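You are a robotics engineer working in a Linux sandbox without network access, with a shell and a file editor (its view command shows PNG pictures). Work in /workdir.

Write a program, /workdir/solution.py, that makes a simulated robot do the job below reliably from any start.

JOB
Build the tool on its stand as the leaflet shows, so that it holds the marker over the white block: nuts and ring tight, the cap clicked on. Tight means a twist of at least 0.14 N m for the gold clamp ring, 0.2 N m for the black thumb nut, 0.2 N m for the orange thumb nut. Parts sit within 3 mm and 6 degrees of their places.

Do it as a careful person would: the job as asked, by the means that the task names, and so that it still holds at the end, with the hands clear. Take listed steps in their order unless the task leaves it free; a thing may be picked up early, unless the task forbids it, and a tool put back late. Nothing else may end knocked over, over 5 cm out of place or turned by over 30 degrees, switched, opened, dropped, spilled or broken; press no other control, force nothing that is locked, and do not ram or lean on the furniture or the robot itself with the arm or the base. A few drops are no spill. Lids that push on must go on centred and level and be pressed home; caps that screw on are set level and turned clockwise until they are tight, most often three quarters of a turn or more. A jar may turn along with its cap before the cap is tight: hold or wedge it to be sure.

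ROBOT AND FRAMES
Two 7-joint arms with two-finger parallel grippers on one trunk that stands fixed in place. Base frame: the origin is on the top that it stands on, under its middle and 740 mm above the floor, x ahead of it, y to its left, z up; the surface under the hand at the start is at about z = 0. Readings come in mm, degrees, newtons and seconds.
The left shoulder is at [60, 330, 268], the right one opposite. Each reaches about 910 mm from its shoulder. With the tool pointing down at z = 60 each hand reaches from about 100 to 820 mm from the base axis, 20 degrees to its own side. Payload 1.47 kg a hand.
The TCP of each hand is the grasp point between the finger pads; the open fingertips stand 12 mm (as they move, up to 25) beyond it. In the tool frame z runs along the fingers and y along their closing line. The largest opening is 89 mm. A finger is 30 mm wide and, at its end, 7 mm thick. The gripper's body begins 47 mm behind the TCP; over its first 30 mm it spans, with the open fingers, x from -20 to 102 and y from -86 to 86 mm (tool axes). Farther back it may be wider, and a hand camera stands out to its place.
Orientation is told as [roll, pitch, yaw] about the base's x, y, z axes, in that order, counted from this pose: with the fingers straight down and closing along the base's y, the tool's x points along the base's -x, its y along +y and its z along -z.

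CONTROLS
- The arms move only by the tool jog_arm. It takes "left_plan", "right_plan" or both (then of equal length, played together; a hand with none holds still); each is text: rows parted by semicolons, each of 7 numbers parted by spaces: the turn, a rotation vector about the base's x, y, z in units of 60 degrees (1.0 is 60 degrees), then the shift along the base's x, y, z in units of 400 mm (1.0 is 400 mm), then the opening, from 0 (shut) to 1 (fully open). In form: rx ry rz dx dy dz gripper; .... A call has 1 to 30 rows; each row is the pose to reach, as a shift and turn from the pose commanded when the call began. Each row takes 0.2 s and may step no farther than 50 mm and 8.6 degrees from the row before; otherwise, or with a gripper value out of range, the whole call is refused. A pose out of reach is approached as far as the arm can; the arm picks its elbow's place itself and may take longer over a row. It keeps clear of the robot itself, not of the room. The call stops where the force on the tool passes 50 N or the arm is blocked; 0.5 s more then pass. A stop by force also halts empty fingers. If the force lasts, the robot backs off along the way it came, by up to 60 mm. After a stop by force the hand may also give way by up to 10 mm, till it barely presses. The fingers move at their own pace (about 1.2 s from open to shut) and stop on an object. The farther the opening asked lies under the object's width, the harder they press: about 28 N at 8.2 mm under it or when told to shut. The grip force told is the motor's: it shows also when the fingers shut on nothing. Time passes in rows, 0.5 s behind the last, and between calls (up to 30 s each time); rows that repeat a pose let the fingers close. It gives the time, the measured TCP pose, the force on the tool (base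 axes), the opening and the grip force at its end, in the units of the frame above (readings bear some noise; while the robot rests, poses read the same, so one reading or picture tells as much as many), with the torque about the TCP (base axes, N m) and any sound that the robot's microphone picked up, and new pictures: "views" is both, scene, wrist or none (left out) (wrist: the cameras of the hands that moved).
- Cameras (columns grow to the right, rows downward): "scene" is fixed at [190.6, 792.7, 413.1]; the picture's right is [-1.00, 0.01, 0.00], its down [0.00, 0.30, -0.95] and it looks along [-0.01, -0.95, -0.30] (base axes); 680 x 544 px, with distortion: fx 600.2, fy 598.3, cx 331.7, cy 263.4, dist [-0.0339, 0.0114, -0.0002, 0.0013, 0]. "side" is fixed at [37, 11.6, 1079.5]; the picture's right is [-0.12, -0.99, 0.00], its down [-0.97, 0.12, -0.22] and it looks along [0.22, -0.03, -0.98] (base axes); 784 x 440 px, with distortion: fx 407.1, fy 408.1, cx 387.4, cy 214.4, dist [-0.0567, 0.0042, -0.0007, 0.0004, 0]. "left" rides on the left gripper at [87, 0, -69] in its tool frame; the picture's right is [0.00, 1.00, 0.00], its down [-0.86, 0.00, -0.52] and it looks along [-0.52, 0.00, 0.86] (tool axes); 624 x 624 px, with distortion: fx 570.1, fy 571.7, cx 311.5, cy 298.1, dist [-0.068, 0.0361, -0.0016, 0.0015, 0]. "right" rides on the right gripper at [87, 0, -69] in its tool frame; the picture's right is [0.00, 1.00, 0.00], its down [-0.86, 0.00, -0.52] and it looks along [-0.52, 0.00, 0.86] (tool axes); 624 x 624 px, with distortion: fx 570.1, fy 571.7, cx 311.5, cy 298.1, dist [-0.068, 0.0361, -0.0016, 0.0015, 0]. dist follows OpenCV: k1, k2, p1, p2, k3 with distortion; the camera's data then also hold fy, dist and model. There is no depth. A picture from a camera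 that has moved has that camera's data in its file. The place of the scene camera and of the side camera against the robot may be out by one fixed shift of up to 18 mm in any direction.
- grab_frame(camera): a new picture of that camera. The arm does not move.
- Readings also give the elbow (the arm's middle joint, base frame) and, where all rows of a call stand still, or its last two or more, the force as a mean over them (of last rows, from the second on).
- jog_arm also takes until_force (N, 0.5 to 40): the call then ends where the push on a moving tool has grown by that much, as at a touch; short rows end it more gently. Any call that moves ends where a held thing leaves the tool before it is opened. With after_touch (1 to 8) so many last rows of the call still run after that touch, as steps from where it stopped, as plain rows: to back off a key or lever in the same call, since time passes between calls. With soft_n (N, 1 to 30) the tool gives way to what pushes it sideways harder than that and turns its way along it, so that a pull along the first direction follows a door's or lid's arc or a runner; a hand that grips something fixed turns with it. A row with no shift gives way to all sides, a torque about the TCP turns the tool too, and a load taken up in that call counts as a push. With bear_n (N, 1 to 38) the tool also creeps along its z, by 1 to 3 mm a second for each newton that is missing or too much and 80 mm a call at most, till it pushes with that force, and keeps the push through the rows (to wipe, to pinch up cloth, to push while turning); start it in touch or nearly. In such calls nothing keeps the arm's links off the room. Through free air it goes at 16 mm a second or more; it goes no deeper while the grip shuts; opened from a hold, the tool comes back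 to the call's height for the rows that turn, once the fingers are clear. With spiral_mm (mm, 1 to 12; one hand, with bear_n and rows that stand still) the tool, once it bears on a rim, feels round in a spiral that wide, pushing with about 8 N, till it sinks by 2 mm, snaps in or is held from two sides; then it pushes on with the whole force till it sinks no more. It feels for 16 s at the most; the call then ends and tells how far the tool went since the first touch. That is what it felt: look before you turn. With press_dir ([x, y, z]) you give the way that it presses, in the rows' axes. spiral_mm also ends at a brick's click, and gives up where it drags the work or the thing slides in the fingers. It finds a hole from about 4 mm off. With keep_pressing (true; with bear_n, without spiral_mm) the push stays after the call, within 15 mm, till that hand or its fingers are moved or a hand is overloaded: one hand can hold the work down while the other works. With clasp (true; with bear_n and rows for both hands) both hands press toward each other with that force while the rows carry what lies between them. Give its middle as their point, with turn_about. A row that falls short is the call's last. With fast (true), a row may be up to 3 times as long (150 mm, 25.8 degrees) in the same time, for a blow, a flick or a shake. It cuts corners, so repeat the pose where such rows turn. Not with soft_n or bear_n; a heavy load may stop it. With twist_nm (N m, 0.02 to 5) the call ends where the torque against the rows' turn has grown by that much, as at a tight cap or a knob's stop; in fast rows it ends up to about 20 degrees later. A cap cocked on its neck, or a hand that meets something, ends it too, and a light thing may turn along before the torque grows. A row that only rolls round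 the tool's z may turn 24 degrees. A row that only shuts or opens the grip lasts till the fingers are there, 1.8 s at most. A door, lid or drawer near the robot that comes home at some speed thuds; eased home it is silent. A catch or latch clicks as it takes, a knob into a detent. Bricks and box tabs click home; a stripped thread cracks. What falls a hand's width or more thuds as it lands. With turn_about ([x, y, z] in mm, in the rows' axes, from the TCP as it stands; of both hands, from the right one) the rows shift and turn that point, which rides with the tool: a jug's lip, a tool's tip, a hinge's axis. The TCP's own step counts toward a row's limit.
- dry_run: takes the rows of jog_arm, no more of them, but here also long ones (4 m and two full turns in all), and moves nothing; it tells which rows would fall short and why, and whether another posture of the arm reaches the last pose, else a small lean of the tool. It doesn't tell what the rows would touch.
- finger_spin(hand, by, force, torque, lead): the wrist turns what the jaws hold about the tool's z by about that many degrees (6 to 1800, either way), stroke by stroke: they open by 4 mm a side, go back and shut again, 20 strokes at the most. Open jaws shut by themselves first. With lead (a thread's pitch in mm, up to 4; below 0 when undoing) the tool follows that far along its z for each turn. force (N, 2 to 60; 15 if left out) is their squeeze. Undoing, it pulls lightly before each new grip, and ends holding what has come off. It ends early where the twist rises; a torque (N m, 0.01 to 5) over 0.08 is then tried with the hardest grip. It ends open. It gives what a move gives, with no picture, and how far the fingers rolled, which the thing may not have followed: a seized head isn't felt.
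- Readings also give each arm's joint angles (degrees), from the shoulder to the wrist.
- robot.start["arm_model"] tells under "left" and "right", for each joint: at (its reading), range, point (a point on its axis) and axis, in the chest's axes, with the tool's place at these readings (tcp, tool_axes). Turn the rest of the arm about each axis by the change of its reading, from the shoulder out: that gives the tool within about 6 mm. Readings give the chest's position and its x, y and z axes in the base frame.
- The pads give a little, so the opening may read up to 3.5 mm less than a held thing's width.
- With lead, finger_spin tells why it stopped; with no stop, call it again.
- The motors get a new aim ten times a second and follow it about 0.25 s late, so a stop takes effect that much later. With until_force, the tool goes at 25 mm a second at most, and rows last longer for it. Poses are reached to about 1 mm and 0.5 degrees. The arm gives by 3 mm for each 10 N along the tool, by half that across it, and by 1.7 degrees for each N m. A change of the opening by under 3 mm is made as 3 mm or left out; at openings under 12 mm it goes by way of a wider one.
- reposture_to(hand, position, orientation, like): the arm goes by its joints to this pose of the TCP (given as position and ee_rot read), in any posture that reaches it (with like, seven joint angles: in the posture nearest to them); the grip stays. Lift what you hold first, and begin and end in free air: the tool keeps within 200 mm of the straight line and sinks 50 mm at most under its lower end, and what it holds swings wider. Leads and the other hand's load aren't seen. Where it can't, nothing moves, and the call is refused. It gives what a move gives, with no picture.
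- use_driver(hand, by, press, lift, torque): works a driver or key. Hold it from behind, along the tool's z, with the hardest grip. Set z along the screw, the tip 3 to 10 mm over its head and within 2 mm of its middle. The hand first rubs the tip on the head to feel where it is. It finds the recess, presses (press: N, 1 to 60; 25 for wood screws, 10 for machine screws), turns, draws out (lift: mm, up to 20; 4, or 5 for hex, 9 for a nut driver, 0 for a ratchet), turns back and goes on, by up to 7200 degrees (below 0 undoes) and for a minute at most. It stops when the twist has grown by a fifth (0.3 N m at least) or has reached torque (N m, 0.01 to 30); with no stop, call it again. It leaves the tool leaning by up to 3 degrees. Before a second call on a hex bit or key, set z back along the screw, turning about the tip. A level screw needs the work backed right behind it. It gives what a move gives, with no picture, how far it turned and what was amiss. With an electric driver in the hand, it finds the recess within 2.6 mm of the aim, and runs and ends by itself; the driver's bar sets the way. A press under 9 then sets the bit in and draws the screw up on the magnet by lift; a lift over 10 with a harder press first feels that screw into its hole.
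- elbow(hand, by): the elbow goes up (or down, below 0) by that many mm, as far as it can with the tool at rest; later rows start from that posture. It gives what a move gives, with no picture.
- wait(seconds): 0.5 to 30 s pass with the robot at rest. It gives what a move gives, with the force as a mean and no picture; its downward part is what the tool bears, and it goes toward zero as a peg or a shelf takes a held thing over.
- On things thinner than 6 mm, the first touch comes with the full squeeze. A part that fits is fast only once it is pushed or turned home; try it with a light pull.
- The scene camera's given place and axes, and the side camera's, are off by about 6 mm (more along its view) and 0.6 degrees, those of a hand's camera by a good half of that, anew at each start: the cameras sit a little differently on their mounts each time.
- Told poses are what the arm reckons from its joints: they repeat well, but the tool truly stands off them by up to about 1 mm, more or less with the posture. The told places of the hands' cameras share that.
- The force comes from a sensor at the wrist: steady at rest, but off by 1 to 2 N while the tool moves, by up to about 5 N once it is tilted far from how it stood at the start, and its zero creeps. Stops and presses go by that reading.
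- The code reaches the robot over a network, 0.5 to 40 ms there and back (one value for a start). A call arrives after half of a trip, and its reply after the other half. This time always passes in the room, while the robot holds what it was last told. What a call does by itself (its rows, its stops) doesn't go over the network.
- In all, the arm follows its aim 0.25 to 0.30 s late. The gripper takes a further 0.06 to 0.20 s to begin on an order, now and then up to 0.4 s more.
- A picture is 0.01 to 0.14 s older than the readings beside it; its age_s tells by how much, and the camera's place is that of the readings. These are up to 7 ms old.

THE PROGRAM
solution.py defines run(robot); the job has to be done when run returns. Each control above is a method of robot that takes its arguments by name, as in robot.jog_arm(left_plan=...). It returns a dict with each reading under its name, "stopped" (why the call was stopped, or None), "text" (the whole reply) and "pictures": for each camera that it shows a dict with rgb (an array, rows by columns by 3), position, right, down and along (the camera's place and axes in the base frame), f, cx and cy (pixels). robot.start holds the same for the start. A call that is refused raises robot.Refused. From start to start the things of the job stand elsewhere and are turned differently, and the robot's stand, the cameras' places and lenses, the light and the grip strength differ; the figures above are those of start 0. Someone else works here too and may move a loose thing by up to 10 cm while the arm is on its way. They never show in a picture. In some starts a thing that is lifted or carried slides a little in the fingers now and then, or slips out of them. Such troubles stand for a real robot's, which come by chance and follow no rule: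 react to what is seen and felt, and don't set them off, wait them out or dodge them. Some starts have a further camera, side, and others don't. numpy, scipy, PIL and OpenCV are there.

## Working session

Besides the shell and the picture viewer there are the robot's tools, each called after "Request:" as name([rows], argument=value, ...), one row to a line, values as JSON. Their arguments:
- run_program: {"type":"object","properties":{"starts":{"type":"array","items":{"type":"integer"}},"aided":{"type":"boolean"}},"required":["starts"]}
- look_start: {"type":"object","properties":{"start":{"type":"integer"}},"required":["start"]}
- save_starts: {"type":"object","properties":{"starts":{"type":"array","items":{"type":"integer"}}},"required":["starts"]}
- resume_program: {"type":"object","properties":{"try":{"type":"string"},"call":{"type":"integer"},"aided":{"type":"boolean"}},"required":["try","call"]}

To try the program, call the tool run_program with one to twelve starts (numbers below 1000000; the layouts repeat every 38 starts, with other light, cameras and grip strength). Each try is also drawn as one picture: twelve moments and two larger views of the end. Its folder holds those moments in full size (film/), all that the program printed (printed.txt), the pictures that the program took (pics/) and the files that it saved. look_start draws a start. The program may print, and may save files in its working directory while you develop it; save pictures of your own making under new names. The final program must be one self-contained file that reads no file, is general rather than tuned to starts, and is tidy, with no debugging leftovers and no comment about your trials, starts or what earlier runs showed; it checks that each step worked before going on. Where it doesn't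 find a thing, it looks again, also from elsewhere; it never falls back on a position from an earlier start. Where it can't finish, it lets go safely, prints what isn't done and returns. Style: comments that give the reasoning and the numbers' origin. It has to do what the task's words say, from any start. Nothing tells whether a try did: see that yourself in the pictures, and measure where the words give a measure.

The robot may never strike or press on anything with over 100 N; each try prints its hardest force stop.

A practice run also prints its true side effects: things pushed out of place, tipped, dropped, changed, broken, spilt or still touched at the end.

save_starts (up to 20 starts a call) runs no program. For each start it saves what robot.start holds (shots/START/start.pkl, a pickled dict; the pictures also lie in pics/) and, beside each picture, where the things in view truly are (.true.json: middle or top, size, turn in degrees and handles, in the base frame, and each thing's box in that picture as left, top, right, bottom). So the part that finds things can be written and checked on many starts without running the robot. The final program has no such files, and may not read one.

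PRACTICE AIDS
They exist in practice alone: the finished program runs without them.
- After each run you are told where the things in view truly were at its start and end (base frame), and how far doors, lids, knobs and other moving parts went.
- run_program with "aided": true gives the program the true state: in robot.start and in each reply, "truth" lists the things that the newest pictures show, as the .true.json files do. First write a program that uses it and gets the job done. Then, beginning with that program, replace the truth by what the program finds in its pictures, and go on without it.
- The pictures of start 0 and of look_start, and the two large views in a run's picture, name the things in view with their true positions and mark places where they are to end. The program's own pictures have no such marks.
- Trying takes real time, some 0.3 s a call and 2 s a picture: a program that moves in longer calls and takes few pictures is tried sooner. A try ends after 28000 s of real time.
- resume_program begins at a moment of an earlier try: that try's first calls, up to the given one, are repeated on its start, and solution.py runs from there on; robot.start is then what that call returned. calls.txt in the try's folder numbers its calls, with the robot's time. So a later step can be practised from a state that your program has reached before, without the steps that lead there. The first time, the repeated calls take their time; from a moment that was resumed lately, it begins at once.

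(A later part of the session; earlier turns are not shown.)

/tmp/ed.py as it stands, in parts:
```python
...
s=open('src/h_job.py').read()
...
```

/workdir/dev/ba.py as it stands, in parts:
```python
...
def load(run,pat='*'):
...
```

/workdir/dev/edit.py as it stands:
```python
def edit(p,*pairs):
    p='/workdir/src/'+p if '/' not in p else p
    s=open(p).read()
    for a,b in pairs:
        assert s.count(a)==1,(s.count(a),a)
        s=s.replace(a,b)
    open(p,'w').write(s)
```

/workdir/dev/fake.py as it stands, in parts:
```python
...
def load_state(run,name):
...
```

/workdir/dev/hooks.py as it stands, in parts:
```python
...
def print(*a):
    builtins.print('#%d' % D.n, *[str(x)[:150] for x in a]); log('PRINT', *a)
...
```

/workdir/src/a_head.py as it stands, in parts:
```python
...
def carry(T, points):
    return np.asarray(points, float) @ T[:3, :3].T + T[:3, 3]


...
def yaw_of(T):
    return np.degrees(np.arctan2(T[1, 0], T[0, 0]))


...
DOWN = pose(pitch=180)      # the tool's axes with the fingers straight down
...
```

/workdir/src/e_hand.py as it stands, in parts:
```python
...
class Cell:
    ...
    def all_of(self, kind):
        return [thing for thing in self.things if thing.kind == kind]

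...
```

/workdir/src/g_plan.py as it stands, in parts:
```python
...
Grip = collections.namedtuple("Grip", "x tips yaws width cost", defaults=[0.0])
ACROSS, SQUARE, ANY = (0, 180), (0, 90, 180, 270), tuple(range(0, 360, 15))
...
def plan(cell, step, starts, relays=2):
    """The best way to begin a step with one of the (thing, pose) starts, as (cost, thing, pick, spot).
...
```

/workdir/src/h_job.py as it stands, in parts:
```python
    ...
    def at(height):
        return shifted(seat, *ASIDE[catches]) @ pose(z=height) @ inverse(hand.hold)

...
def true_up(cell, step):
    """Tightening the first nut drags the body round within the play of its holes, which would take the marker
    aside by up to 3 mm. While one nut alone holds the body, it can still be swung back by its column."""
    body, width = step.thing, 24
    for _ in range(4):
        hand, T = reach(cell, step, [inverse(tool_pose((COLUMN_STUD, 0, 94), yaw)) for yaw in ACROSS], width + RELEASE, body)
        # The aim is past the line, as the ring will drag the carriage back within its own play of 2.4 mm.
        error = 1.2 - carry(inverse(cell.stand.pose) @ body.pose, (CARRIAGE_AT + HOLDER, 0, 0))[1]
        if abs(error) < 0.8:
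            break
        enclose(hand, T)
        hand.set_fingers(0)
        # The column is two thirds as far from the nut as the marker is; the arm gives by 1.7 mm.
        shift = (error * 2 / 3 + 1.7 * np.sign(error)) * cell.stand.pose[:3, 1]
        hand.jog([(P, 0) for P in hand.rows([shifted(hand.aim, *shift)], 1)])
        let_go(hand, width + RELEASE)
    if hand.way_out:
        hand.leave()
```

View /workdir/view/a.png

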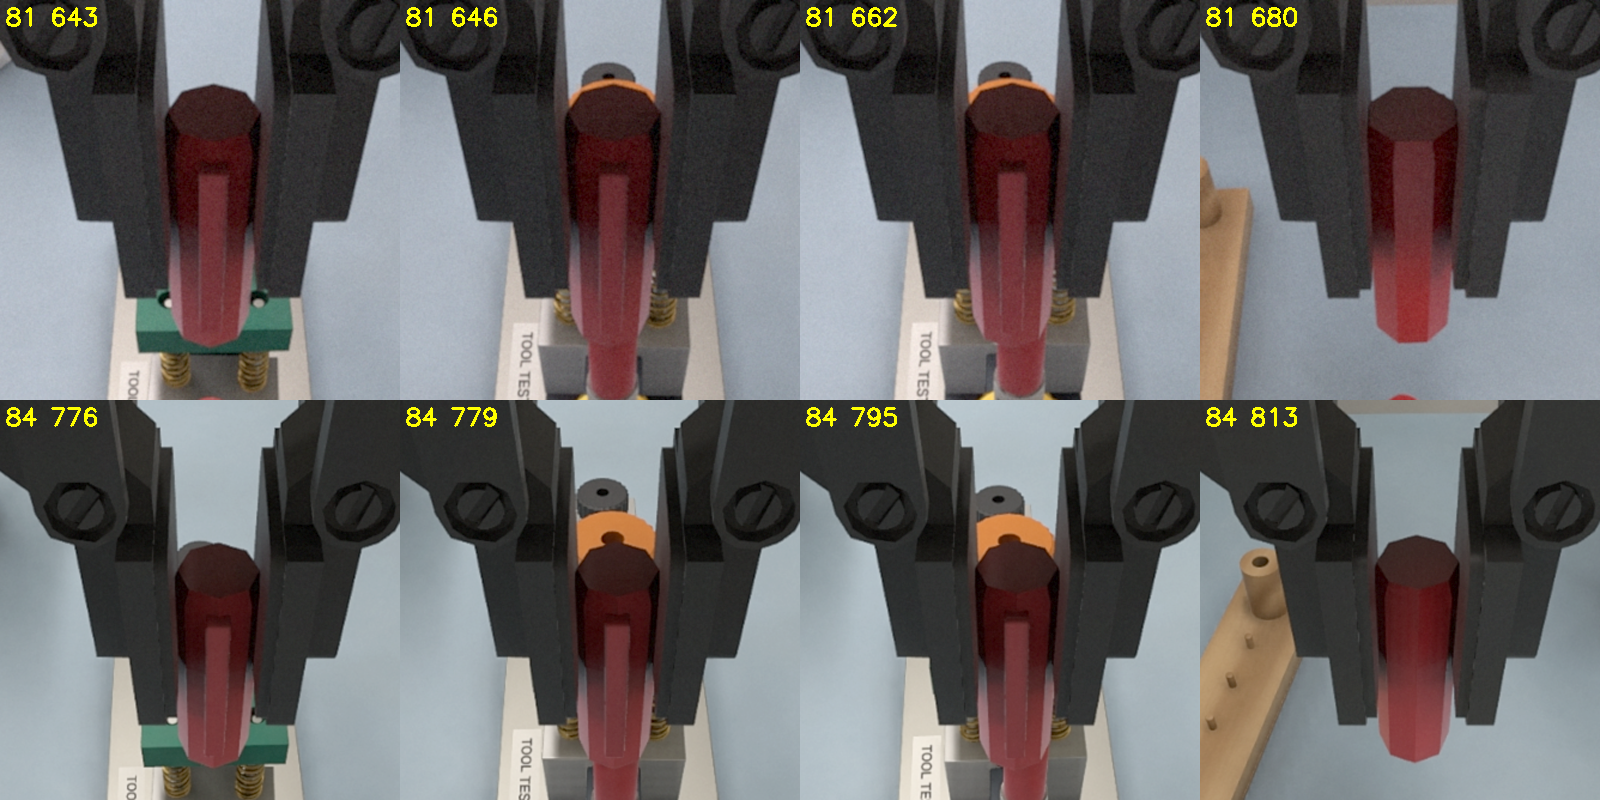

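```bash
cd /workdir; cat > dev/t52.py <<'EOF'
import sys,glob,json,re,numpy as np
sys.path.insert(0,'/workdir/dev'); from pc import pic
C=np.array([[0,-0.85514,-0.5184],[1,0,0],[0,-0.5184,0.85514]])
for d in sorted(glob.glob('/workdir/runs/04[4-9]_*')+glob.glob('/workdir/runs/05*')):
    run=d.split('/')[-1]; L=[l.split() for l in open(d+'/calls.txt') if re.match(r'\d+ ',l)]
    if len(L)<500: continue
    out=[]
    for k in range(len(L)-75,len(L)):
        if L[k][3]=='grab_frame':
            f=pic(run,int(L[k][0])); p=json.load(open(f[:-4]+'.json')); R=np.c_[p['right'],p['down'],p['along']]@C.T; at=np.array(p['position'])-R@[87,0,-69]
            if 288<at[2]<298 or 248<at[2]<256: out.append('%s%s%d'%(f.split('_')[-1][0],'^' if at[2]>280 else 'x',round(np.degrees(np.arctan2(-R[1,0],-R[0,0])))))
    print(run[1:3]+'_'+run[9:],' '.join(out),end=' | ')
EOF
python dev/t52.py; echo; sed -n 1,100p src/g_plan.py | sed -n 8,80p; sed -n 200,218p src/g_plan.py
```

```text
ACROSS, SQUARE, ANY = (0, 180), (0, 90, 180, 270), tuple(range(0, 360, 15))
GRIPS = {"mount": [Grip(0, 2.5, ANY, 55.6)],
         "block": [Grip(x, 12, ACROSS, 54, abs(x) / 50) for x in (0, -14, 14)],
         "post": [Grip(0, 48, SQUARE, 24.9)],
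         "body": [Grip(18, 22, (0,), 17.7)],            # the strut, over the middle of its mass
         "black nut": [Grip(0, 7, (0,), 25.8)],
         "orange nut": [Grip(0, 6, (0,), 25.8)],
         "ring": [Grip(0, 2.5, (0,), 27.5)],
         # high, so that the palm stays over the rods and the stud; the second way hides the work from the camera
         "carriage": [Grip(-21, 18, (0,), 47.7), Grip(-21, 18, (180,), 47.7, 1.5)],
         "plate": [Grip(0, 3, ACROSS, 48), Grip(0, 3, (90, 270), 44)],
         "rod": [Grip(x, 70, (0,), 6) for x in (-7, 7)],            # off the pads' middle, to clear the column
         "spring": [Grip(x, 18, (0,), 10.4) for x in (-6, 6)],
         "marker": [Grip(0, 72, (0,), 12.2)],
         "cap": [Grip(0, 24, ACROSS, 15.4)]}            # beside its clip
# More ways, which only do for moving a part out of a tight spot.
SPARE_GRIPS = {"block": [Grip(0, 22, (90, 270), 78.8, 2)],                  # by its sloping ends
               "carriage": [Grip(0, 10, (90, 270), 72.8, 1)],
               "body": [Grip(18, 22, (180,), 17.7), Grip(COLUMN_STUD, 73, (90, 270), 13.7, 2)],
               **{kind: [GRIPS[kind][0]._replace(x=x, cost=1) for x in (-8, 8)] for kind in DISCS}}
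# A part that has fallen over is pinched at a slant, somewhere on this stretch of its axis.
WAISTS = {"post": (0, 75), "rod": (3, 92), "spring": (0, 34), "marker": (15, 121), "cap": (0, 47),
          "black nut": (5, 14.3), "orange nut": (5, 14.3), "ring": (0.5, 14.5)}
# A broad part that has tumbled is taken by opposite sides: a frame between them with its y across, and the width.
FLANKS = {"mount": [(pose(0, 0, 5, yaw), 55.6) for yaw in range(0, 180, 30)],
          "block": [(pose(0, 0, 16), 54), (pose(0, 3.5, 20.1, roll=90), 40.2)],
          "body": [(pose(76, 0, 12, 90), 50.7), (pose(COLUMN_STUD, 0, 80, 90), 13.7)],
          "carriage": [(pose(-25.2, 0, 15), 47.7), (pose(-25.2, 0, 14.85, roll=90), 29.7), (pose(0, 0, 15, 90), 72.8)],
          "plate": [(pose(0, 0, 6), 48), (pose(0, 0, 6, 90), 44)]}

APPROACH = 115.0    # from this far back the camera has the part near the middle of its picture
RELEASE = 8.0       # the fingers let go by 4 mm a side
VIEW_GAP = 40.0     # with this much air under it, a held part doesn't hide its place from the camera
EASY = 5.5          # a plan that costs more has a joint near its end or a finger close to something
RELAY = 4.0         # the cost of putting a part down and taking it up anew
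TURN = 30.0         # and that of each further turn that a tumbled part needs
STEEP = -0.47       # a tool that is over 62 degrees off the upright has its wrist on the table

# A way to take a part. start is the part's pose, hold its pose in the tool frame, and pitch the tool's
# slant against its axis (above 0 the camera rises). With grazing, the fingertips go down to the floor.
# A part that can't be righted in one go is left in the attitude halfway.
Pick = collections.namedtuple("Pick", "cost start hold width pitch grazing halfway hand opening",
                              defaults=(False, None, None, None))


def hold_of(grip, yaw, pitch=0.0):
    """The part's pose in the tool frame.

    A leaning pad must still reach down at the part's middle, or it would squeeze a round part out. So it
    is moved along until its low corner hangs only 3 mm lower than that, and 2.5 mm over the floor at least.
    """
    along = 15.5 * np.sign(pitch) - 3 / np.sin(np.radians(pitch)) if pitch else 0
    tips = tool_pose((grip.x, 0, max(grip.tips, 5.5 * bool(pitch))), yaw, pitch)
    return inverse(tips @ pose(x=along, z=-fingertip(grip.width)))


def floor_under(shape, T):
    return max(carry(T, shape.skin)[:, 2].min(), 0)


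def plain_grips(kind, start, grips, pitches):
    """Groups of picks; those of a group differ only in the side from which a round part is taken."""
    for grip, pitch in itertools.product(grips, pitches):
        for yaw in grip.yaws:
            yield [Pick(grip.cost + abs(pitch) / 10 + (kind == "cap" and spin != 0), start @ pose(yaw=spin),
                        hold_of(grip, yaw, pitch), grip.width, pitch) for spin in (ANY if kind in ROUND else (0,))]


def pinches(kind, start, pitches):
    """Groups of picks across a fallen part's axis.

    The pads reach 12 mm past the axis, or 5, or down to 1 mm over the floor; a post's flat faces
    also give a hold short of the axis. The longer the stretch between the pads (the bite),

def best_seat(around, step, hold, opening):
    """The cheapest of the step's yaws for a part held like this, as (cost, yaw, posture above the place)."""
    options, boxes = [(np.inf, None, None)], hand_boxes(opening)
    for yaw in step.yaws:
        seat = step.seat(yaw)
        T = shifted(seat, z=step.fall) @ inverse(hold)
        stops = [T] + [turned(T, swing, seat[:3, 3]) for swing in ((30, -30) if step.torque else ())]
        gap = min(lowest(boxes, T), *(around.gap(boxes, P) for P in stops + [shifted(T, z=step.entry / 2)]))
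        # A place is known closely, so less room will do. The leaflet has the cap's clip at yaw 0.
        cost = crowding(gap + 2) / 2 + around.hand.distrust(T) + (step.kind == "cap") * abs(wrap(yaw)) / 90
        if gap > 1 and cost < min(option[0] for option in options):
            strain, joints = around.posture([shifted(T, z=step.entry + VIEW_GAP)] + stops, opening)
            options.append((cost + strain, yaw, joints))
    return min(options, key=lambda option: option[0])


def rests_of(kind, pick):
    """The attitudes in which a part is put down. Upright is best; a disc rights itself from 15 degrees."""Traceback (most recent call last):
  File "/workdir/dev/t52.py", line 10, in <module>
    f=pic(run,int(L[k][0])); p=json.load(open(f[:-4]+'.json')); R=np.c_[p['right'],p['down'],p['along']]@C.T; at=np.array(p['position'])-R@[87,0,-69]
  File "/workdir/dev/pc.py", line 6, in pic
    return F[looks.index(n)-len(looks)]
           ~^^^^^^^^^^^^^^^^^^^^^^^^^^^
IndexError: list index out of range
```

```bash
cd /workdir; sed -i 's/04\[4-9\]_/04[679]_/' dev/t52.py; python dev/t52.py
```

```text
46_48 r^-91 | 46_49 r^-92 | 46_50 r^-90 | 46_51 l^-91 | 46_52 r^-91 rx-91 rx-91 | 46_54 r^90 | 46_55 r^89 rx89 rx90 rx90 rx90 rx88 l^-90 | 46_56 r^-90 | 46_57 r^89 | 46_80 l^88 lx88 | 46_82 l^88 | 46_91 r^88 | 47_58 r^89 | 47_59 r^-90 | 47_60 r^-91 | 47_61 r^89 | 47_62 r^-90 rx-90 | 47_63 r^87 rx88 rx88 | 47_64 r^-92 | 47_65 r^90 | 47_66 l^88 lx88 | 47_68 r^88 | 47_69 l^-91 | 49_71 r^-91 rx-90 | 49_74 l^90 | 49_75 r^-92 rx-92 | 49_76 r^89 rx89 rx89 | 49_77 l^-92 lx-91 | 49_78 l^-92 | 49_79 r^-92 | 49_81 r^90 rx90 rx91 rx90 rx90 rx89 r^-91 | 49_83 r^88 | 49_84 r^88 rx89 rx89 rx89 rx89 rx88 r^-91 | 
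```

```bash
cd /workdir; cat > /tmp/e.py <<'EOF'
import sys; sys.path.insert(0,'dev')
from edit import edit
edit('src/g_plan.py', ('''         "cap": [Grip(0, 24, ACROSS, 15.4)]}            # beside its clip
''','''         # beside its clip; the second way has the clip between the camera and the mouth
         "cap": [Grip(0, 24, (0,), 15.4), Grip(0, 24, (180,), 15.4, 1.5)]}
'''))
edit('src/h_job.py', ('''        # The aim is past the line, as the ring will drag the carriage back within its own play of 2.4 mm.
        error = 1.2 - carry(''','''        # The aim is past the line, as the ring will drag the carriage back within its own play of 2 mm.
        error = 1 - carry('''))
EOF
python /tmp/e.py; grep -n 'GRIPS\[' src/*.py | cut -c1-170; bash dev/build.sh; ls runs/046_start55/ | head -30 | tr '\n' ' '; cat > dev/t53.py <<'EOF'
from fake import *
for run in ('046_start55','046_start54','046_start57','046_start80','046_start82','046_start91','046_start48'):
    cell,steps=load_state(run,'16'); c,thing,pick,spot=plan(cell,steps[16],[(t,t.pose) for t in cell.all_of('cap')])
    print(run,round(c,1),pick.hand.side,round(yaw_of(pick.start@inverse(pick.hold)@DOWN)),pick.pitch,spot is None)
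EOF
cd dev; timeout 300 python t53.py
```

```text
src/g_plan.py:28:               **{kind: [GRIPS[kind][0]._replace(x=x, cost=1) for x in (-8, 8)] for kind in DISCS}}
src/g_plan.py:84:    width, (low, high), floor = GRIPS[kind][0].width, WAISTS[kind], floor_under(SHAPES[kind], start)
src/g_plan.py:178:        groups = plain_grips(kind, start, GRIPS[kind], [0])
src/g_plan.py:180:        groups = plain_grips(kind, start, GRIPS[kind] + SPARE_GRIPS.get(kind, []), np.arange(-45, 46, fineness).clip(-40))
src/h_job.py:202:    around, boxes = Surroundings(hand, [thing]), swept(hand_boxes(GRIPS[thing.kind][0].width + RELEASE), 10)
src/h_job.py:282:    thing, grip = step.thing, GRIPS[step.kind][0]
2728 solution.py
calls.txt film film.png fits.pkl log.txt pics printed.txt solution.py state_0.pkl state_1.pkl state_10.pkl state_11.pkl state_12.pkl state_13.pkl state_14.pkl state_15.pkl state_16.pkl state_2.pkl state_3.pkl state_4.pkl state_5.pkl state_6.pkl state_7.pkl state_8.pkl state_9.pkl state_end.pkl state_find422.pkl state_find454.pkl state_find486.pkl state_find572.pkl 046_start55 0.8 right -92 0 True
046_start54 0.8 right -86 0 True
046_start57 0.8 right -83 0 True
046_start80 0.8 left -89 0 True
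046_start82 0.8 right -83 0 True
046_start91 0.8 right -107 0 True
046_start48 0.8 right -90 0 True
```

Request:
run_program(starts=[85,86,87,88,89,90,92,93,94,95], aided=false)

```text
start 85: the program ran to its end; ended at 1402 s after 763 calls; force stops 0; side effects: none; picture: runs/050_start85/film.png
truly, at the start (base frame, mm): block mount middle [39.0, -118.0, 17.0], turned 42.0 degrees; white sample block middle [193.0, -539.0, 21.0], turned -16.0 degrees; profile post middle [264.0, 90.0, 38.0], turned 124.0 degrees; profile post middle [344.0, 16.0, 38.0], turned 119.0 degrees; tool body middle [103.0, 123.0, 54.0], turned 77.0 degrees; guide rod middle [377.0, -294.0, 52.0], turned -93.0 degrees; coil spring middle [375.0, -368.0, 37.0], turned -93.0 degrees; guide rod middle [375.0, -334.0, 52.0], turned -93.0 degrees; coil spring middle [373.0, -403.0, 37.0], turned -93.0 degrees; marker carriage middle [515.0, -372.0, 18.0], turned -94.0 degrees; green spring plate middle [252.0, -382.0, 6.0], turned 80.0 degrees; tracing marker middle [370.0, -478.0, 84.0], turned -93.0 degrees; black thumb nut middle [377.0, -143.0, 8.0], turned 47.0 degrees; black thumb nut middle [97.0, -35.0, 8.0], turned -55.0 degrees; orange thumb nut middle [391.0, 153.0, 8.0], turned -116.0 degrees; gold clamp ring middle [313.0, -605.0, 8.0], turned -49.0 degrees
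truly, at the end (base frame, mm): block mount middle [240.0, -200.0, 29.0], turned -90.0 degrees; white sample block middle [240.0, -200.0, 57.0], turned -90.0 degrees; profile post middle [240.0, -55.0, 49.0], turned 0.0 degrees; profile post middle [240.0, 0.0, 49.0], turned 180.0 degrees; tool body middle [240.0, -85.0, 141.0], turned -90.0 degrees; guide rod middle [255.0, -163.0, 138.0], turned 135.0 degrees; coil spring middle [227.0, -163.0, 158.0], turned 30.0 degrees; guide rod middle [227.0, -163.0, 138.0], turned -105.0 degrees; coil spring middle [254.0, -162.0, 158.0], turned 120.0 degrees; marker carriage middle [241.0, -188.0, 129.0], turned -90.0 degrees; green spring plate middle [241.0, -153.0, 182.0], turned -89.0 degrees; tracing marker middle [241.0, -212.0, 143.0], turned 16.0 degrees; black thumb nut middle [240.0, 0.0, 108.0], turned 146.0 degrees; black thumb nut middle [240.0, -55.0, 108.0], turned 110.0 degrees; orange thumb nut middle [241.0, -142.0, 195.0], turned -66.0 degrees; gold clamp ring middle [241.0, -212.0, 149.0], turned -102.0 degrees
the block does not go in
The tool is built.

start 86: the program ran to its end; ended at 1425 s after 744 calls; force stops 0; side effects: none; picture: runs/050_start86/film.png
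truly, at the start (base frame, mm): block mount middle [150.0, -474.0, 17.0], turned 52.0 degrees; white sample block middle [337.0, -728.0, 21.0], turned -67.0 degrees; profile post middle [258.0, -51.0, 38.0], turned -83.0 degrees; profile post middle [441.0, -215.0, 38.0], turned 174.0 degrees; tool body middle [268.0, 102.0, 54.0], turned -1.0 degrees; guide rod middle [425.0, -413.0, 52.0], turned -90.0 degrees; coil spring middle [426.0, -487.0, 37.0], turned -90.0 degrees; guide rod middle [425.0, -453.0, 52.0], turned -90.0 degrees; coil spring middle [426.0, -522.0, 37.0], turned -90.0 degrees; marker carriage middle [418.0, -294.0, 18.0], turned -76.0 degrees; green spring plate middle [587.0, -559.0, 6.0], turned 74.0 degrees; tracing marker middle [425.0, -597.0, 84.0], turned -90.0 degrees; black thumb nut middle [107.0, 14.0, 8.0], turned -14.0 degrees; black thumb nut middle [411.0, -11.0, 8.0], turned -3.0 degrees; orange thumb nut middle [96.0, -120.0, 8.0], turned -167.0 degrees; gold clamp ring middle [292.0, -463.0, 8.0], turned 19.0 degrees
truly, at the end (base frame, mm): block mount middle [290.0, -350.0, 29.0], turned -90.0 degrees; white sample block middle [290.0, -350.0, 57.0], turned -89.0 degrees; profile post middle [290.0, -205.0, 49.0], turned 90.0 degrees; profile post middle [290.0, -150.0, 49.0], turned -90.0 degrees; tool body middle [291.0, -234.0, 141.0], turned -90.0 degrees; guide rod middle [277.0, -313.0, 138.0], turned 45.0 degrees; coil spring middle [277.0, -312.0, 158.0], turned 91.0 degrees; guide rod middle [305.0, -313.0, 138.0], turned 16.0 degrees; coil spring middle [304.0, -312.0, 158.0], turned 121.0 degrees; marker carriage middle [290.0, -338.0, 129.0], turned -90.0 degrees; green spring plate middle [291.0, -303.0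, 182.0], turned -90.0 degrees; tracing marker middle [290.0, -361.0, 143.0], turned -91.0 degrees; black thumb nut middle [290.0, -205.0, 108.0], turned 9.0 degrees; black thumb nut middle [290.0, -150.0, 108.0], turned -8.0 degrees; orange thumb nut middle [291.0, -292.0, 195.0], turned 172.0 degrees; gold clamp ring middle [290.0, -361.0, 149.0], turned -128.0 degrees
the block is not where it was
The tool is built.

start 87: the program ran to its end; ended at 1507 s after 826 calls; force stops 0; side effects: none; picture: runs/050_start87/film.png
truly, at the start (base frame, mm): block mount middle [273.0, -198.0, 17.0], turned 26.0 degrees; white sample block middle [224.0, -428.0, 21.0], turned -89.0 degrees; profile post middle [416.0, 195.0, 38.0], turned -139.0 degrees; profile post middle [357.0, 449.0, 38.0], turned -66.0 degrees; tool body middle [201.0, 288.0, 54.0], turned -115.0 degrees; guide rod middle [421.0, -181.0, 52.0], turned -105.0 degrees; coil spring middle [403.0, -253.0, 37.0], turned -105.0 degrees; guide rod middle [410.0, -220.0, 52.0], turned -105.0 degrees; coil spring middle [394.0, -286.0, 37.0], turned -105.0 degrees; marker carriage middle [305.0, -519.0, 18.0], turned -94.0 degrees; green spring plate middle [516.0, -333.0, 6.0], turned 61.0 degrees; tracing marker middle [374.0, -359.0, 84.0], turned -105.0 degrees; black thumb nut middle [476.0, 223.0, 8.0], turned -172.0 degrees; black thumb nut middle [369.0, 356.0, 8.0], turned 29.0 degrees; orange thumb nut middle [409.0, 53.0, 8.0], turned 151.0 degrees; gold clamp ring middle [296.0, -340.0, 8.0], turned -47.0 degrees
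truly, at the end (base frame, mm): block mount middle [290.0, -100.0, 29.0], turned -90.0 degrees; white sample block middle [290.0, -100.0, 57.0], turned -90.0 degrees; profile post middle [290.0, 100.0, 49.0], turned -90.0 degrees; profile post middle [290.0, 45.0, 49.0], turned 90.0 degrees; tool body middle [291.0, 16.0, 141.0], turned -90.0 degrees; guide rod middle [304.0, -63.0, 138.0], turned -134.0 degrees; guide rod middle [276.0, -63.0, 138.0], turned -135.0 degrees; coil spring middle [304.0, -62.0, 158.0], turned 121.0 degrees; marker carriage middle [290.0, -88.0, 129.0], turned -90.0 degrees; green spring plate middle [291.0, -53.0, 182.0], turned -90.0 degrees; tracing marker middle [290.0, -111.0, 143.0], turned -172.0 degrees; black thumb nut middle [290.0, 45.0, 108.0], turned 112.0 degrees; black thumb nut middle [290.0, 100.0, 108.0], turned -123.0 degrees; orange thumb nut middle [290.0, -42.0, 195.0], turned 145.0 degrees; gold clamp ring middle [290.0, -111.0, 149.0], turned 137.0 degrees; red pen cap middle [290.0, -113.0, 206.0], turned -91.0 degrees
the block is not where it was
The tool is built.

start 88: the program ran to its end; ended at 1537 s after 801 calls; force stops 0; side effects: none; picture: runs/050_start88/film.png
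truly, at the start (base frame, mm): block mount middle [70.0, -169.0, 17.0], turned -22.0 degrees; white sample block middle [176.0, -328.0, 21.0], turned -94.0 degrees; profile post middle [437.0, 285.0, 38.0], turned -77.0 degrees; profile post middle [253.0, 409.0, 38.0], turned 95.0 degrees; tool body middle [226.0, 278.0, 54.0], turned 176.0 degrees; guide rod middle [418.0, -126.0, 52.0], turned -90.0 degrees; coil spring middle [420.0, -200.0, 37.0], turned -90.0 degrees; guide rod middle [418.0, -166.0, 52.0], turned -90.0 degrees; coil spring middle [420.0, -235.0, 37.0], turned -90.0 degrees; marker carriage middle [546.0, -183.0, 18.0], turned -104.0 degrees; green spring plate middle [431.0, -39.0, 6.0], turned 141.0 degrees; tracing marker middle [420.0, -310.0, 84.0], turned -90.0 degrees; black thumb nut middle [147.0, 203.0, 8.0], turned 81.0 degrees; black thumb nut middle [403.0, 50.0, 8.0], turned 4.0 degrees; orange thumb nut middle [410.0, 383.0, 8.0], turned 127.0 degrees; gold clamp ring middle [287.0, -265.0, 8.0], turned -136.0 degrees
truly, at the end (base frame, mm): block mount middle [290.0, -50.0, 29.0], turned -90.0 degrees; white sample block middle [290.0, -50.0, 57.0], turned -90.0 degrees; profile post middle [289.0, 151.0, 49.0], turned 90.0 degrees; profile post middle [290.0, 96.0, 49.0], turned -90.0 degrees; tool body middle [291.0, 66.0, 141.0], turned -90.0 degrees; guide rod middle [277.0, -13.0, 138.0], turned 75.0 degrees; coil spring middle [277.0, -12.0, 158.0], turned 91.0 degrees; guide rod middle [304.0, -13.0, 138.0], turned 15.0 degrees; coil spring middle [304.0, -13.0, 158.0], turned 119.0 degrees; marker carriage middle [290.0, -38.0, 129.0], turned -90.0 degrees; green spring plate middle [291.0, -3.0, 182.0], turned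 -90.0 degrees; tracing marker middle [290.0, -61.0, 143.0], turned 106.0 degrees; black thumb nut middle [290.0, 95.0, 108.0], turned 63.0 degrees; black thumb nut middle [290.0, 150.0, 108.0], turned 3.0 degrees; orange thumb nut middle [290.0, 8.0, 195.0], turned 131.0 degrees; gold clamp ring middle [290.0, -61.0, 149.0], turned 108.0 degrees
the body slipped out of the fingers
the body slipped out of the fingers
the carriage slipped out of the fingers
The tool is built.

start 89: the program ran to its end; ended at 1413 s after 740 calls; force stops 0; side effects: none; picture: runs/050_start89/film.png
truly, at the start (base frame, mm): block mount middle [153.0, -89.0, 17.0], turned 11.0 degrees; white sample block middle [298.0, -47.0, 21.0], turned -136.0 degrees; profile post middle [387.0, 290.0, 38.0], turned 98.0 degrees; profile post middle [415.0, 422.0, 38.0], turned -52.0 degrees; tool body middle [215.0, 528.0, 54.0], turned -88.0 degrees; guide rod middle [411.0, 108.0, 52.0], turned -93.0 degrees; coil spring middle [409.0, 34.0, 37.0], turned -93.0 degrees; guide rod middle [409.0, 68.0, 52.0], turned -93.0 degrees; coil spring middle [407.0, -1.0, 37.0], turned -93.0 degrees; marker carriage middle [117.0, 204.0, 18.0], turned -154.0 degrees; green spring plate middle [124.0, -210.0, 6.0], turned -151.0 degrees; tracing marker middle [403.0, -76.0, 84.0], turned -93.0 degrees; black thumb nut middle [296.0, 574.0, 8.0], turned 115.0 degrees; black thumb nut middle [367.0, 432.0, 8.0], turned 0.0 degrees; orange thumb nut middle [434.0, 208.0, 8.0], turned 47.0 degrees; gold clamp ring middle [511.0, -92.0, 8.0], turned -11.0 degrees
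truly, at the end (base frame, mm): block mount middle [290.0, 150.0, 29.0], turned 90.0 degrees; white sample block middle [290.0, 150.0, 57.0], turned -90.0 degrees; profile post middle [291.0, 350.0, 49.0], turned 90.0 degrees; profile post middle [290.0, 294.0, 49.0], turned 90.0 degrees; tool body middle [291.0, 266.0, 141.0], turned -90.0 degrees; guide rod middle [304.0, 187.0, 138.0], turned 47.0 degrees; coil spring middle [277.0, 188.0, 158.0], turned 90.0 degrees; guide rod middle [276.0, 187.0, 138.0], turned -105.0 degrees; coil spring middle [304.0, 187.0, 158.0], turned 121.0 degrees; marker carriage middle [290.0, 162.0, 129.0], turned -91.0 degrees; green spring plate middle [291.0, 197.0, 182.0], turned -90.0 degrees; tracing marker middle [290.0, 139.0, 143.0], turned 44.0 degrees; black thumb nut middle [290.0, 350.0, 108.0], turned 157.0 degrees; black thumb nut middle [290.0, 295.0, 108.0], turned 21.0 degrees; orange thumb nut middle [290.0, 208.0, 195.0], turned -149.0 degrees; gold clamp ring middle [290.0, 139.0, 149.0], turned -158.0 degrees
the mount is not where it was
The tool is built.

start 90: the program ran to its end; ended at 1465 s after 779 calls; force stops 0; side effects: none; picture: runs/050_start90/film.png
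truly, at the start (base frame, mm): block mount middle [152.0, 5.0, 17.0], turned 80.0 degrees; white sample block middle [253.0, -234.0, 21.0], turned -114.0 degrees; profile post middle [162.0, 137.0, 38.0], turned -144.0 degrees; profile post middle [404.0, 344.0, 38.0], turned -34.0 degrees; tool body middle [413.0, 179.0, 54.0], turned 77.0 degrees; guide rod middle [365.0, -166.0, 52.0], turned -78.0 degrees; coil spring middle [382.0, -238.0, 37.0], turned -78.0 degrees; guide rod middle [374.0, -205.0, 52.0], turned -78.0 degrees; coil spring middle [390.0, -272.0, 37.0], turned -78.0 degrees; marker carriage middle [160.0, -129.0, 18.0], turned 157.0 degrees; green spring plate middle [610.0, -171.0, 6.0], turned -125.0 degrees; tracing marker middle [405.0, -346.0, 84.0], turned -78.0 degrees; black thumb nut middle [133.0, 74.0, 8.0], turned 93.0 degrees; black thumb nut middle [212.0, 89.0, 8.0], turned -5.0 degrees; orange thumb nut middle [145.0, 259.0, 8.0], turned -86.0 degrees; gold clamp ring middle [265.0, -386.0, 8.0], turned 22.0 degrees
truly, at the end (base frame, mm): block mount middle [290.0, -50.0, 29.0], turned 90.0 degrees; white sample block middle [290.0, -50.0, 57.0], turned -89.0 degrees; profile post middle [290.0, 95.0, 49.0], turned 91.0 degrees; profile post middle [290.0, 150.0, 49.0], turned -6.0 degrees; tool body middle [291.0, 65.0, 141.0], turned -90.0 degrees; guide rod middle [304.0, -13.0, 138.0], turned -135.0 degrees; coil spring middle [277.0, -12.0, 158.0], turned 95.0 degrees; guide rod middle [277.0, -13.0, 138.0], turned -105.0 degrees; coil spring middle [304.0, -13.0, 158.0], turned 120.0 degrees; marker carriage middle [290.0, -38.0, 129.0], turned -90.0 degrees; green spring plate middle [291.0, -3.0, 182.0], turned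 -90.0 degrees; tracing marker middle [290.0, -62.0, 143.0], turned 167.0 degrees; black thumb nut middle [290.0, 150.0, 108.0], turned -133.0 degrees; black thumb nut middle [290.0, 95.0, 108.0], turned -103.0 degrees; orange thumb nut middle [291.0, 8.0, 195.0], turned -45.0 degrees; gold clamp ring middle [290.0, -62.0, 149.0], turned 115.0 degrees
the post slipped out of the fingers
the plate slipped out of the fingers
The tool is built.

start 92: the program ran to its end; ended at 1665 s after 901 calls; force stops 0; side effects: none; picture: runs/050_start92/film.png
truly, at the start (base frame, mm): block mount middle [153.0, -189.0, 17.0], turned 89.0 degrees; white sample block middle [133.0, -529.0, 21.0], turned -77.0 degrees; profile post middle [413.0, 291.0, 38.0], turned 62.0 degrees; profile post middle [387.0, 130.0, 38.0], turned 72.0 degrees; tool body middle [130.0, 67.0, 54.0], turned -94.0 degrees; guide rod middle [430.0, -187.0, 52.0], turned -85.0 degrees; coil spring middle [437.0, -261.0, 37.0], turned -85.0 degrees; guide rod middle [433.0, -227.0, 52.0], turned -85.0 degrees; coil spring middle [440.0, -296.0, 37.0], turned -85.0 degrees; marker carriage middle [269.0, -300.0, 18.0], turned 79.0 degrees; green spring plate middle [178.0, -332.0, 6.0], turned 90.0 degrees; tracing marker middle [446.0, -371.0, 84.0], turned -85.0 degrees; black thumb nut middle [264.0, 177.0, 8.0], turned 4.0 degrees; black thumb nut middle [370.0, -64.0, 8.0], turned 36.0 degrees; orange thumb nut middle [316.0, 296.0, 8.0], turned -130.0 degrees; gold clamp ring middle [462.0, -511.0, 8.0], turned -161.0 degrees
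truly, at the end (base frame, mm): block mount middle [290.0, -150.0, 29.0], turned -90.0 degrees; white sample block middle [290.0, -150.0, 57.0], turned -89.0 degrees; profile post middle [289.0, 50.0, 49.0], turned 91.0 degrees; profile post middle [289.0, -4.0, 49.0], turned 91.0 degrees; tool body middle [291.0, -35.0, 141.0], turned -90.0 degrees; guide rod middle [277.0, -113.0, 138.0], turned 105.0 degrees; coil spring middle [277.0, -113.0, 158.0], turned 91.0 degrees; guide rod middle [305.0, -113.0, 138.0], turned 165.0 degrees; coil spring middle [304.0, -113.0, 158.0], turned 122.0 degrees; marker carriage middle [291.0, -139.0, 129.0], turned -90.0 degrees; green spring plate middle [291.0, -103.0, 182.0], turned -90.0 degrees; tracing marker middle [290.0, -162.0, 143.0], turned 100.0 degrees; black thumb nut middle [290.0, 50.0, 108.0], turned -120.0 degrees; black thumb nut middle [290.0, -5.0, 108.0], turned -61.0 degrees; orange thumb nut middle [291.0, -93.0, 195.0], turned 112.0 degrees; gold clamp ring middle [290.0, -162.0, 149.0], turned 142.0 degrees
the block does not go in
The tool is built.

start 93: the program ran to its end; ended at 1485 s after 774 calls; force stops 0; side effects: none; picture: runs/050_start93/film.png
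truly, at the start (base frame, mm): block mount middle [292.0, -181.0, 17.0], turned -114.0 degrees; white sample block middle [164.0, 45.0, 21.0], turned 23.0 degrees; profile post middle [375.0, 295.0, 38.0], turned -175.0 degrees; profile post middle [457.0, 414.0, 38.0], turned -170.0 degrees; tool body middle [273.0, 329.0, 54.0], turned -121.0 degrees; guide rod middle [397.0, -131.0, 52.0], turned -92.0 degrees; coil spring middle [396.0, -204.0, 37.0], turned -92.0 degrees; guide rod middle [395.0, -171.0, 52.0], turned -92.0 degrees; coil spring middle [395.0, -239.0, 37.0], turned -92.0 degrees; marker carriage middle [438.0, 76.0, 18.0], turned 7.0 degrees; green spring plate middle [211.0, -444.0, 6.0], turned 16.0 degrees; tracing marker middle [392.0, -314.0, 84.0], turned -92.0 degrees; black thumb nut middle [380.0, 402.0, 8.0], turned 117.0 degrees; black thumb nut middle [410.0, -9.0, 8.0], turned -98.0 degrees; orange thumb nut middle [363.0, 495.0, 8.0], turned 92.0 degrees; gold clamp ring middle [145.0, -226.0, 8.0], turned 39.0 degrees
truly, at the end (base frame, mm): block mount middle [290.0, -50.0, 29.0], turned -90.0 degrees; white sample block middle [289.0, -49.0, 57.0], turned -90.0 degrees; profile post middle [290.0, 150.0, 49.0], turned 180.0 degrees; profile post middle [290.0, 95.0, 49.0], turned 0.0 degrees; tool body middle [291.0, 65.0, 141.0], turned -90.0 degrees; guide rod middle [304.0, -13.0, 138.0], turned 136.0 degrees; coil spring middle [276.0, -13.0, 158.0], turned 89.0 degrees; guide rod middle [277.0, -13.0, 138.0], turned -75.0 degrees; coil spring middle [305.0, -13.0, 158.0], turned 119.0 degrees; marker carriage middle [290.0, -38.0, 129.0], turned -90.0 degrees; green spring plate middle [291.0, -3.0, 182.0], turned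 -90.0 degrees; tracing marker middle [290.0, -62.0, 143.0], turned -30.0 degrees; black thumb nut middle [290.0, 95.0, 108.0], turned -73.0 degrees; black thumb nut middle [290.0, 150.0, 108.0], turned 179.0 degrees; orange thumb nut middle [291.0, 7.0, 195.0], turned 31.0 degrees; gold clamp ring middle [290.0, -62.0, 149.0], turned 90.0 degrees
the post slipped out of the fingers
the body slipped out of the fingers
the spring slipped out of the fingers
The tool is built.

start 94: the program ran to its end; ended at 1338 s after 689 calls; force stops 0; side effects: none; picture: runs/050_start94/film.png
truly, at the start (base frame, mm): block mount middle [291.0, -374.0, 17.0], turned -121.0 degrees; white sample block middle [92.0, -138.0, 21.0], turned 131.0 degrees; profile post middle [398.0, 133.0, 38.0], turned -70.0 degrees; profile post middle [456.0, 158.0, 38.0], turned -178.0 degrees; tool body middle [225.0, 422.0, 54.0], turned 59.0 degrees; guide rod middle [432.0, -167.0, 52.0], turned -93.0 degrees; coil spring middle [430.0, -241.0, 37.0], turned -93.0 degrees; guide rod middle [430.0, -207.0, 52.0], turned -93.0 degrees; coil spring middle [428.0, -276.0, 37.0], turned -93.0 degrees; marker carriage middle [327.0, -202.0, 18.0], turned -49.0 degrees; green spring plate middle [180.0, -33.0, 6.0], turned -1.0 degrees; tracing marker middle [424.0, -351.0, 84.0], turned -93.0 degrees; black thumb nut middle [433.0, 79.0, 8.0], turned 5.0 degrees; black thumb nut middle [453.0, 237.0, 8.0], turned -120.0 degrees; orange thumb nut middle [415.0, -38.0, 8.0], turned 96.0 degrees; gold clamp ring middle [540.0, -259.0, 8.0], turned -171.0 degrees
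truly, at the end (base frame, mm): block mount middle [290.0, -50.0, 29.0], turned 90.0 degrees; white sample block middle [290.0, -49.0, 57.0], turned -90.0 degrees; profile post middle [290.0, 95.0, 49.0], turned -89.0 degrees; profile post middle [290.0, 150.0, 49.0], turned 90.0 degrees; tool body middle [291.0, 66.0, 141.0], turned -90.0 degrees; guide rod middle [305.0, -13.0, 138.0], turned 135.0 degrees; coil spring middle [277.0, -12.0, 158.0], turned 77.0 degrees; guide rod middle [277.0, -13.0, 138.0], turned -107.0 degrees; coil spring middle [305.0, -13.0, 158.0], turned 120.0 degrees; marker carriage middle [290.0, -38.0, 129.0], turned -91.0 degrees; green spring plate middle [291.0, -3.0, 182.0], turned -90.0 degrees; black thumb nut middle [290.0, 95.0, 108.0], turned 165.0 degrees; black thumb nut middle [290.0, 150.0, 108.0], turned -9.0 degrees; orange thumb nut middle [291.0, 8.0, 195.0], turned -71.0 degrees; gold clamp ring middle [290.0, -62.0, 149.0], turned 46.0 degrees; red pen cap middle [290.0, -63.0, 207.0], turned -90.0 degrees
The tool is built.

start 95: the program ran to its end; ended at 1453 s after 779 calls; force stops 0; side effects: none; picture: runs/050_start95/film.png
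truly, at the start (base frame, mm): block mount middle [216.0, -302.0, 17.0], turned -98.0 degrees; white sample block middle [350.0, -547.0, 21.0], turned -1.0 degrees; profile post middle [327.0, 264.0, 38.0], turned 150.0 degrees; profile post middle [299.0, 165.0, 38.0], turned 170.0 degrees; tool body middle [115.0, 41.0, 54.0], turned -83.0 degrees; guide rod middle [357.0, -261.0, 52.0], turned -83.0 degrees; coil spring middle [367.0, -334.0, 37.0], turned -83.0 degrees; guide rod middle [361.0, -301.0, 52.0], turned -83.0 degrees; coil spring middle [371.0, -369.0, 37.0], turned -83.0 degrees; marker carriage middle [151.0, -175.0, 18.0], turned -147.0 degrees; green spring plate middle [445.0, -146.0, 6.0], turned 25.0 degrees; tracing marker middle [380.0, -443.0, 84.0], turned -83.0 degrees; black thumb nut middle [413.0, 249.0, 8.0], turned -30.0 degrees; black thumb nut middle [238.0, 315.0, 8.0], turned 152.0 degrees; orange thumb nut middle [126.0, 239.0, 8.0], turned -81.0 degrees; gold clamp ring middle [528.0, -266.0, 8.0], turned -7.0 degrees
truly, at the end (base frame, mm): block mount middle [290.0, -150.0, 29.0], turned -90.0 degrees; white sample block middle [290.0, -150.0, 57.0], turned -90.0 degrees; profile post middle [291.0, -5.0, 49.0], turned 180.0 degrees; profile post middle [291.0, 50.0, 49.0], turned 180.0 degrees; tool body middle [291.0, -34.0, 141.0], turned -90.0 degrees; guide rod middle [277.0, -113.0, 138.0], turned 45.0 degrees; coil spring middle [276.0, -112.0, 158.0], turned 40.0 degrees; guide rod middle [305.0, -113.0, 138.0], turned 105.0 degrees; coil spring middle [305.0, -112.0, 158.0], turned 121.0 degrees; marker carriage middle [291.0, -138.0, 129.0], turned -90.0 degrees; green spring plate middle [291.0, -103.0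, 182.0], turned -90.0 degrees; tracing marker middle [290.0, -161.0, 143.0], turned 151.0 degrees; black thumb nut middle [290.0, 50.0, 108.0], turned -74.0 degrees; black thumb nut middle [290.0, -5.0, 108.0], turned 157.0 degrees; orange thumb nut middle [291.0, -92.0, 195.0], turned -51.0 degrees; red pen cap middle [290.0, -163.0, 206.0], turned -91.0 degrees
The tool is built.
```

```bash
cd /workdir; cat > dev/lk.py <<'EOF'
"""lk.py run from to: the looks of a plain run with tool places"""
import sys,json,re,numpy as np
sys.path.insert(0,'/workdir/dev'); from pc import pic
C=np.array([[0,-0.85514,-0.5184],[1,0,0],[0,-0.5184,0.85514]]); run=sys.argv[1]
for l in open(f'/workdir/runs/{run}/calls.txt'):
    l=l.split()
    if l[0].isdigit() and int(sys.argv[2])<=int(l[0])<=int(sys.argv[3]) and l[3]=='grab_frame':
        f=pic(run,int(l[0])); p=json.load(open(f[:-4]+'.json')); R=np.c_[p['right'],p['down'],p['along']]@C.T; at=np.array(p['position'])-R@[87,0,-69]
        print('%s%s[%d %d %d y%d t%d]'%(l[0],f.split('_')[-1][0],*at.round(),round(np.degrees(np.arctan2(-R[1,0],-R[0,0]))),round(np.degrees(np.arccos(-R[2,2].clip(-1,1))))),end=' ')
print()
EOF
python dev/lk.py 050_start90 70 170; python dev/lk.py 049_start81 70 170
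```

```text
71r[291 -47 121 y-89 t0] 74r[291 -48 81 y-89 t0] 77r[293 -47 82 y-89 t1] 80r[293 -47 82 y-89 t1] 83r[291 -46 82 y-89 t1] 86r[290 -48 80 y-89 t0] 91r[290 -48 142 y-89 t0] 97l[404 345 189 y56 t0] 99l[404 345 105 y56 t1] 103l[403 345 74 y56 t0] 106l[289 152 220 y90 t0] 113l[289 229 255 y-90 t0] 115l[211 150 254 y0 t0] 117l[290 72 255 y90 t0] 120l[161 138 188 y-144 t0] 122l[161 138 105 y-144 t0] 126l[161 138 73 y-144 t1] 129l[290 96 220 y90 t0] 134l[289 96 241 y90 t0] 136l[417 199 162 y77 t0] 138l[417 197 136 y77 t0] 142l[416 198 48 y77 t1] 145l[289 48 195 y-90 t0] 150l[289 48 214 y-90 t0] 158r[134 77 148 y-180 t1] 160r[133 76 45 y-180 t1] 164r[133 76 33 y-180 t0] 167r[291 152 179 y-105 t0] 
72r[407 -507 35 y-76 t1] 77r[290 -138 121 y-90 t0] 82r[290 -137 140 y-90 t0] 88l[460 -103 188 y1 t0] 90l[460 -104 105 y1 t0] 94l[460 -104 73 y1 t0] 97l[291 50 220 y-90 t1] 102l[291 50 240 y-90 t0] 105l[297 245 188 y55 t1] 107l[296 245 106 y55 t1] 111l[296 245 74 y55 t0] 114l[291 -5 220 y-90 t0] 121l[223 34 255 y-30 t0] 123l[331 63 254 y-120 t0] 125l[252 -73 255 y60 t1] 128l[142 130 163 y-74 t0] 130l[140 130 137 y-73 t1] 134l[140 129 48 y-73 t0] 137l[291 -52 195 y-89 t1] 142l[292 -53 215 y-89 t1] 145l[472 120 147 y44 t0] 147l[472 120 45 y44 t0] 151l[472 119 33 y44 t0] 154l[291 51 180 y60 t0] 163l[291 49 180 y-120 t0] 
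```

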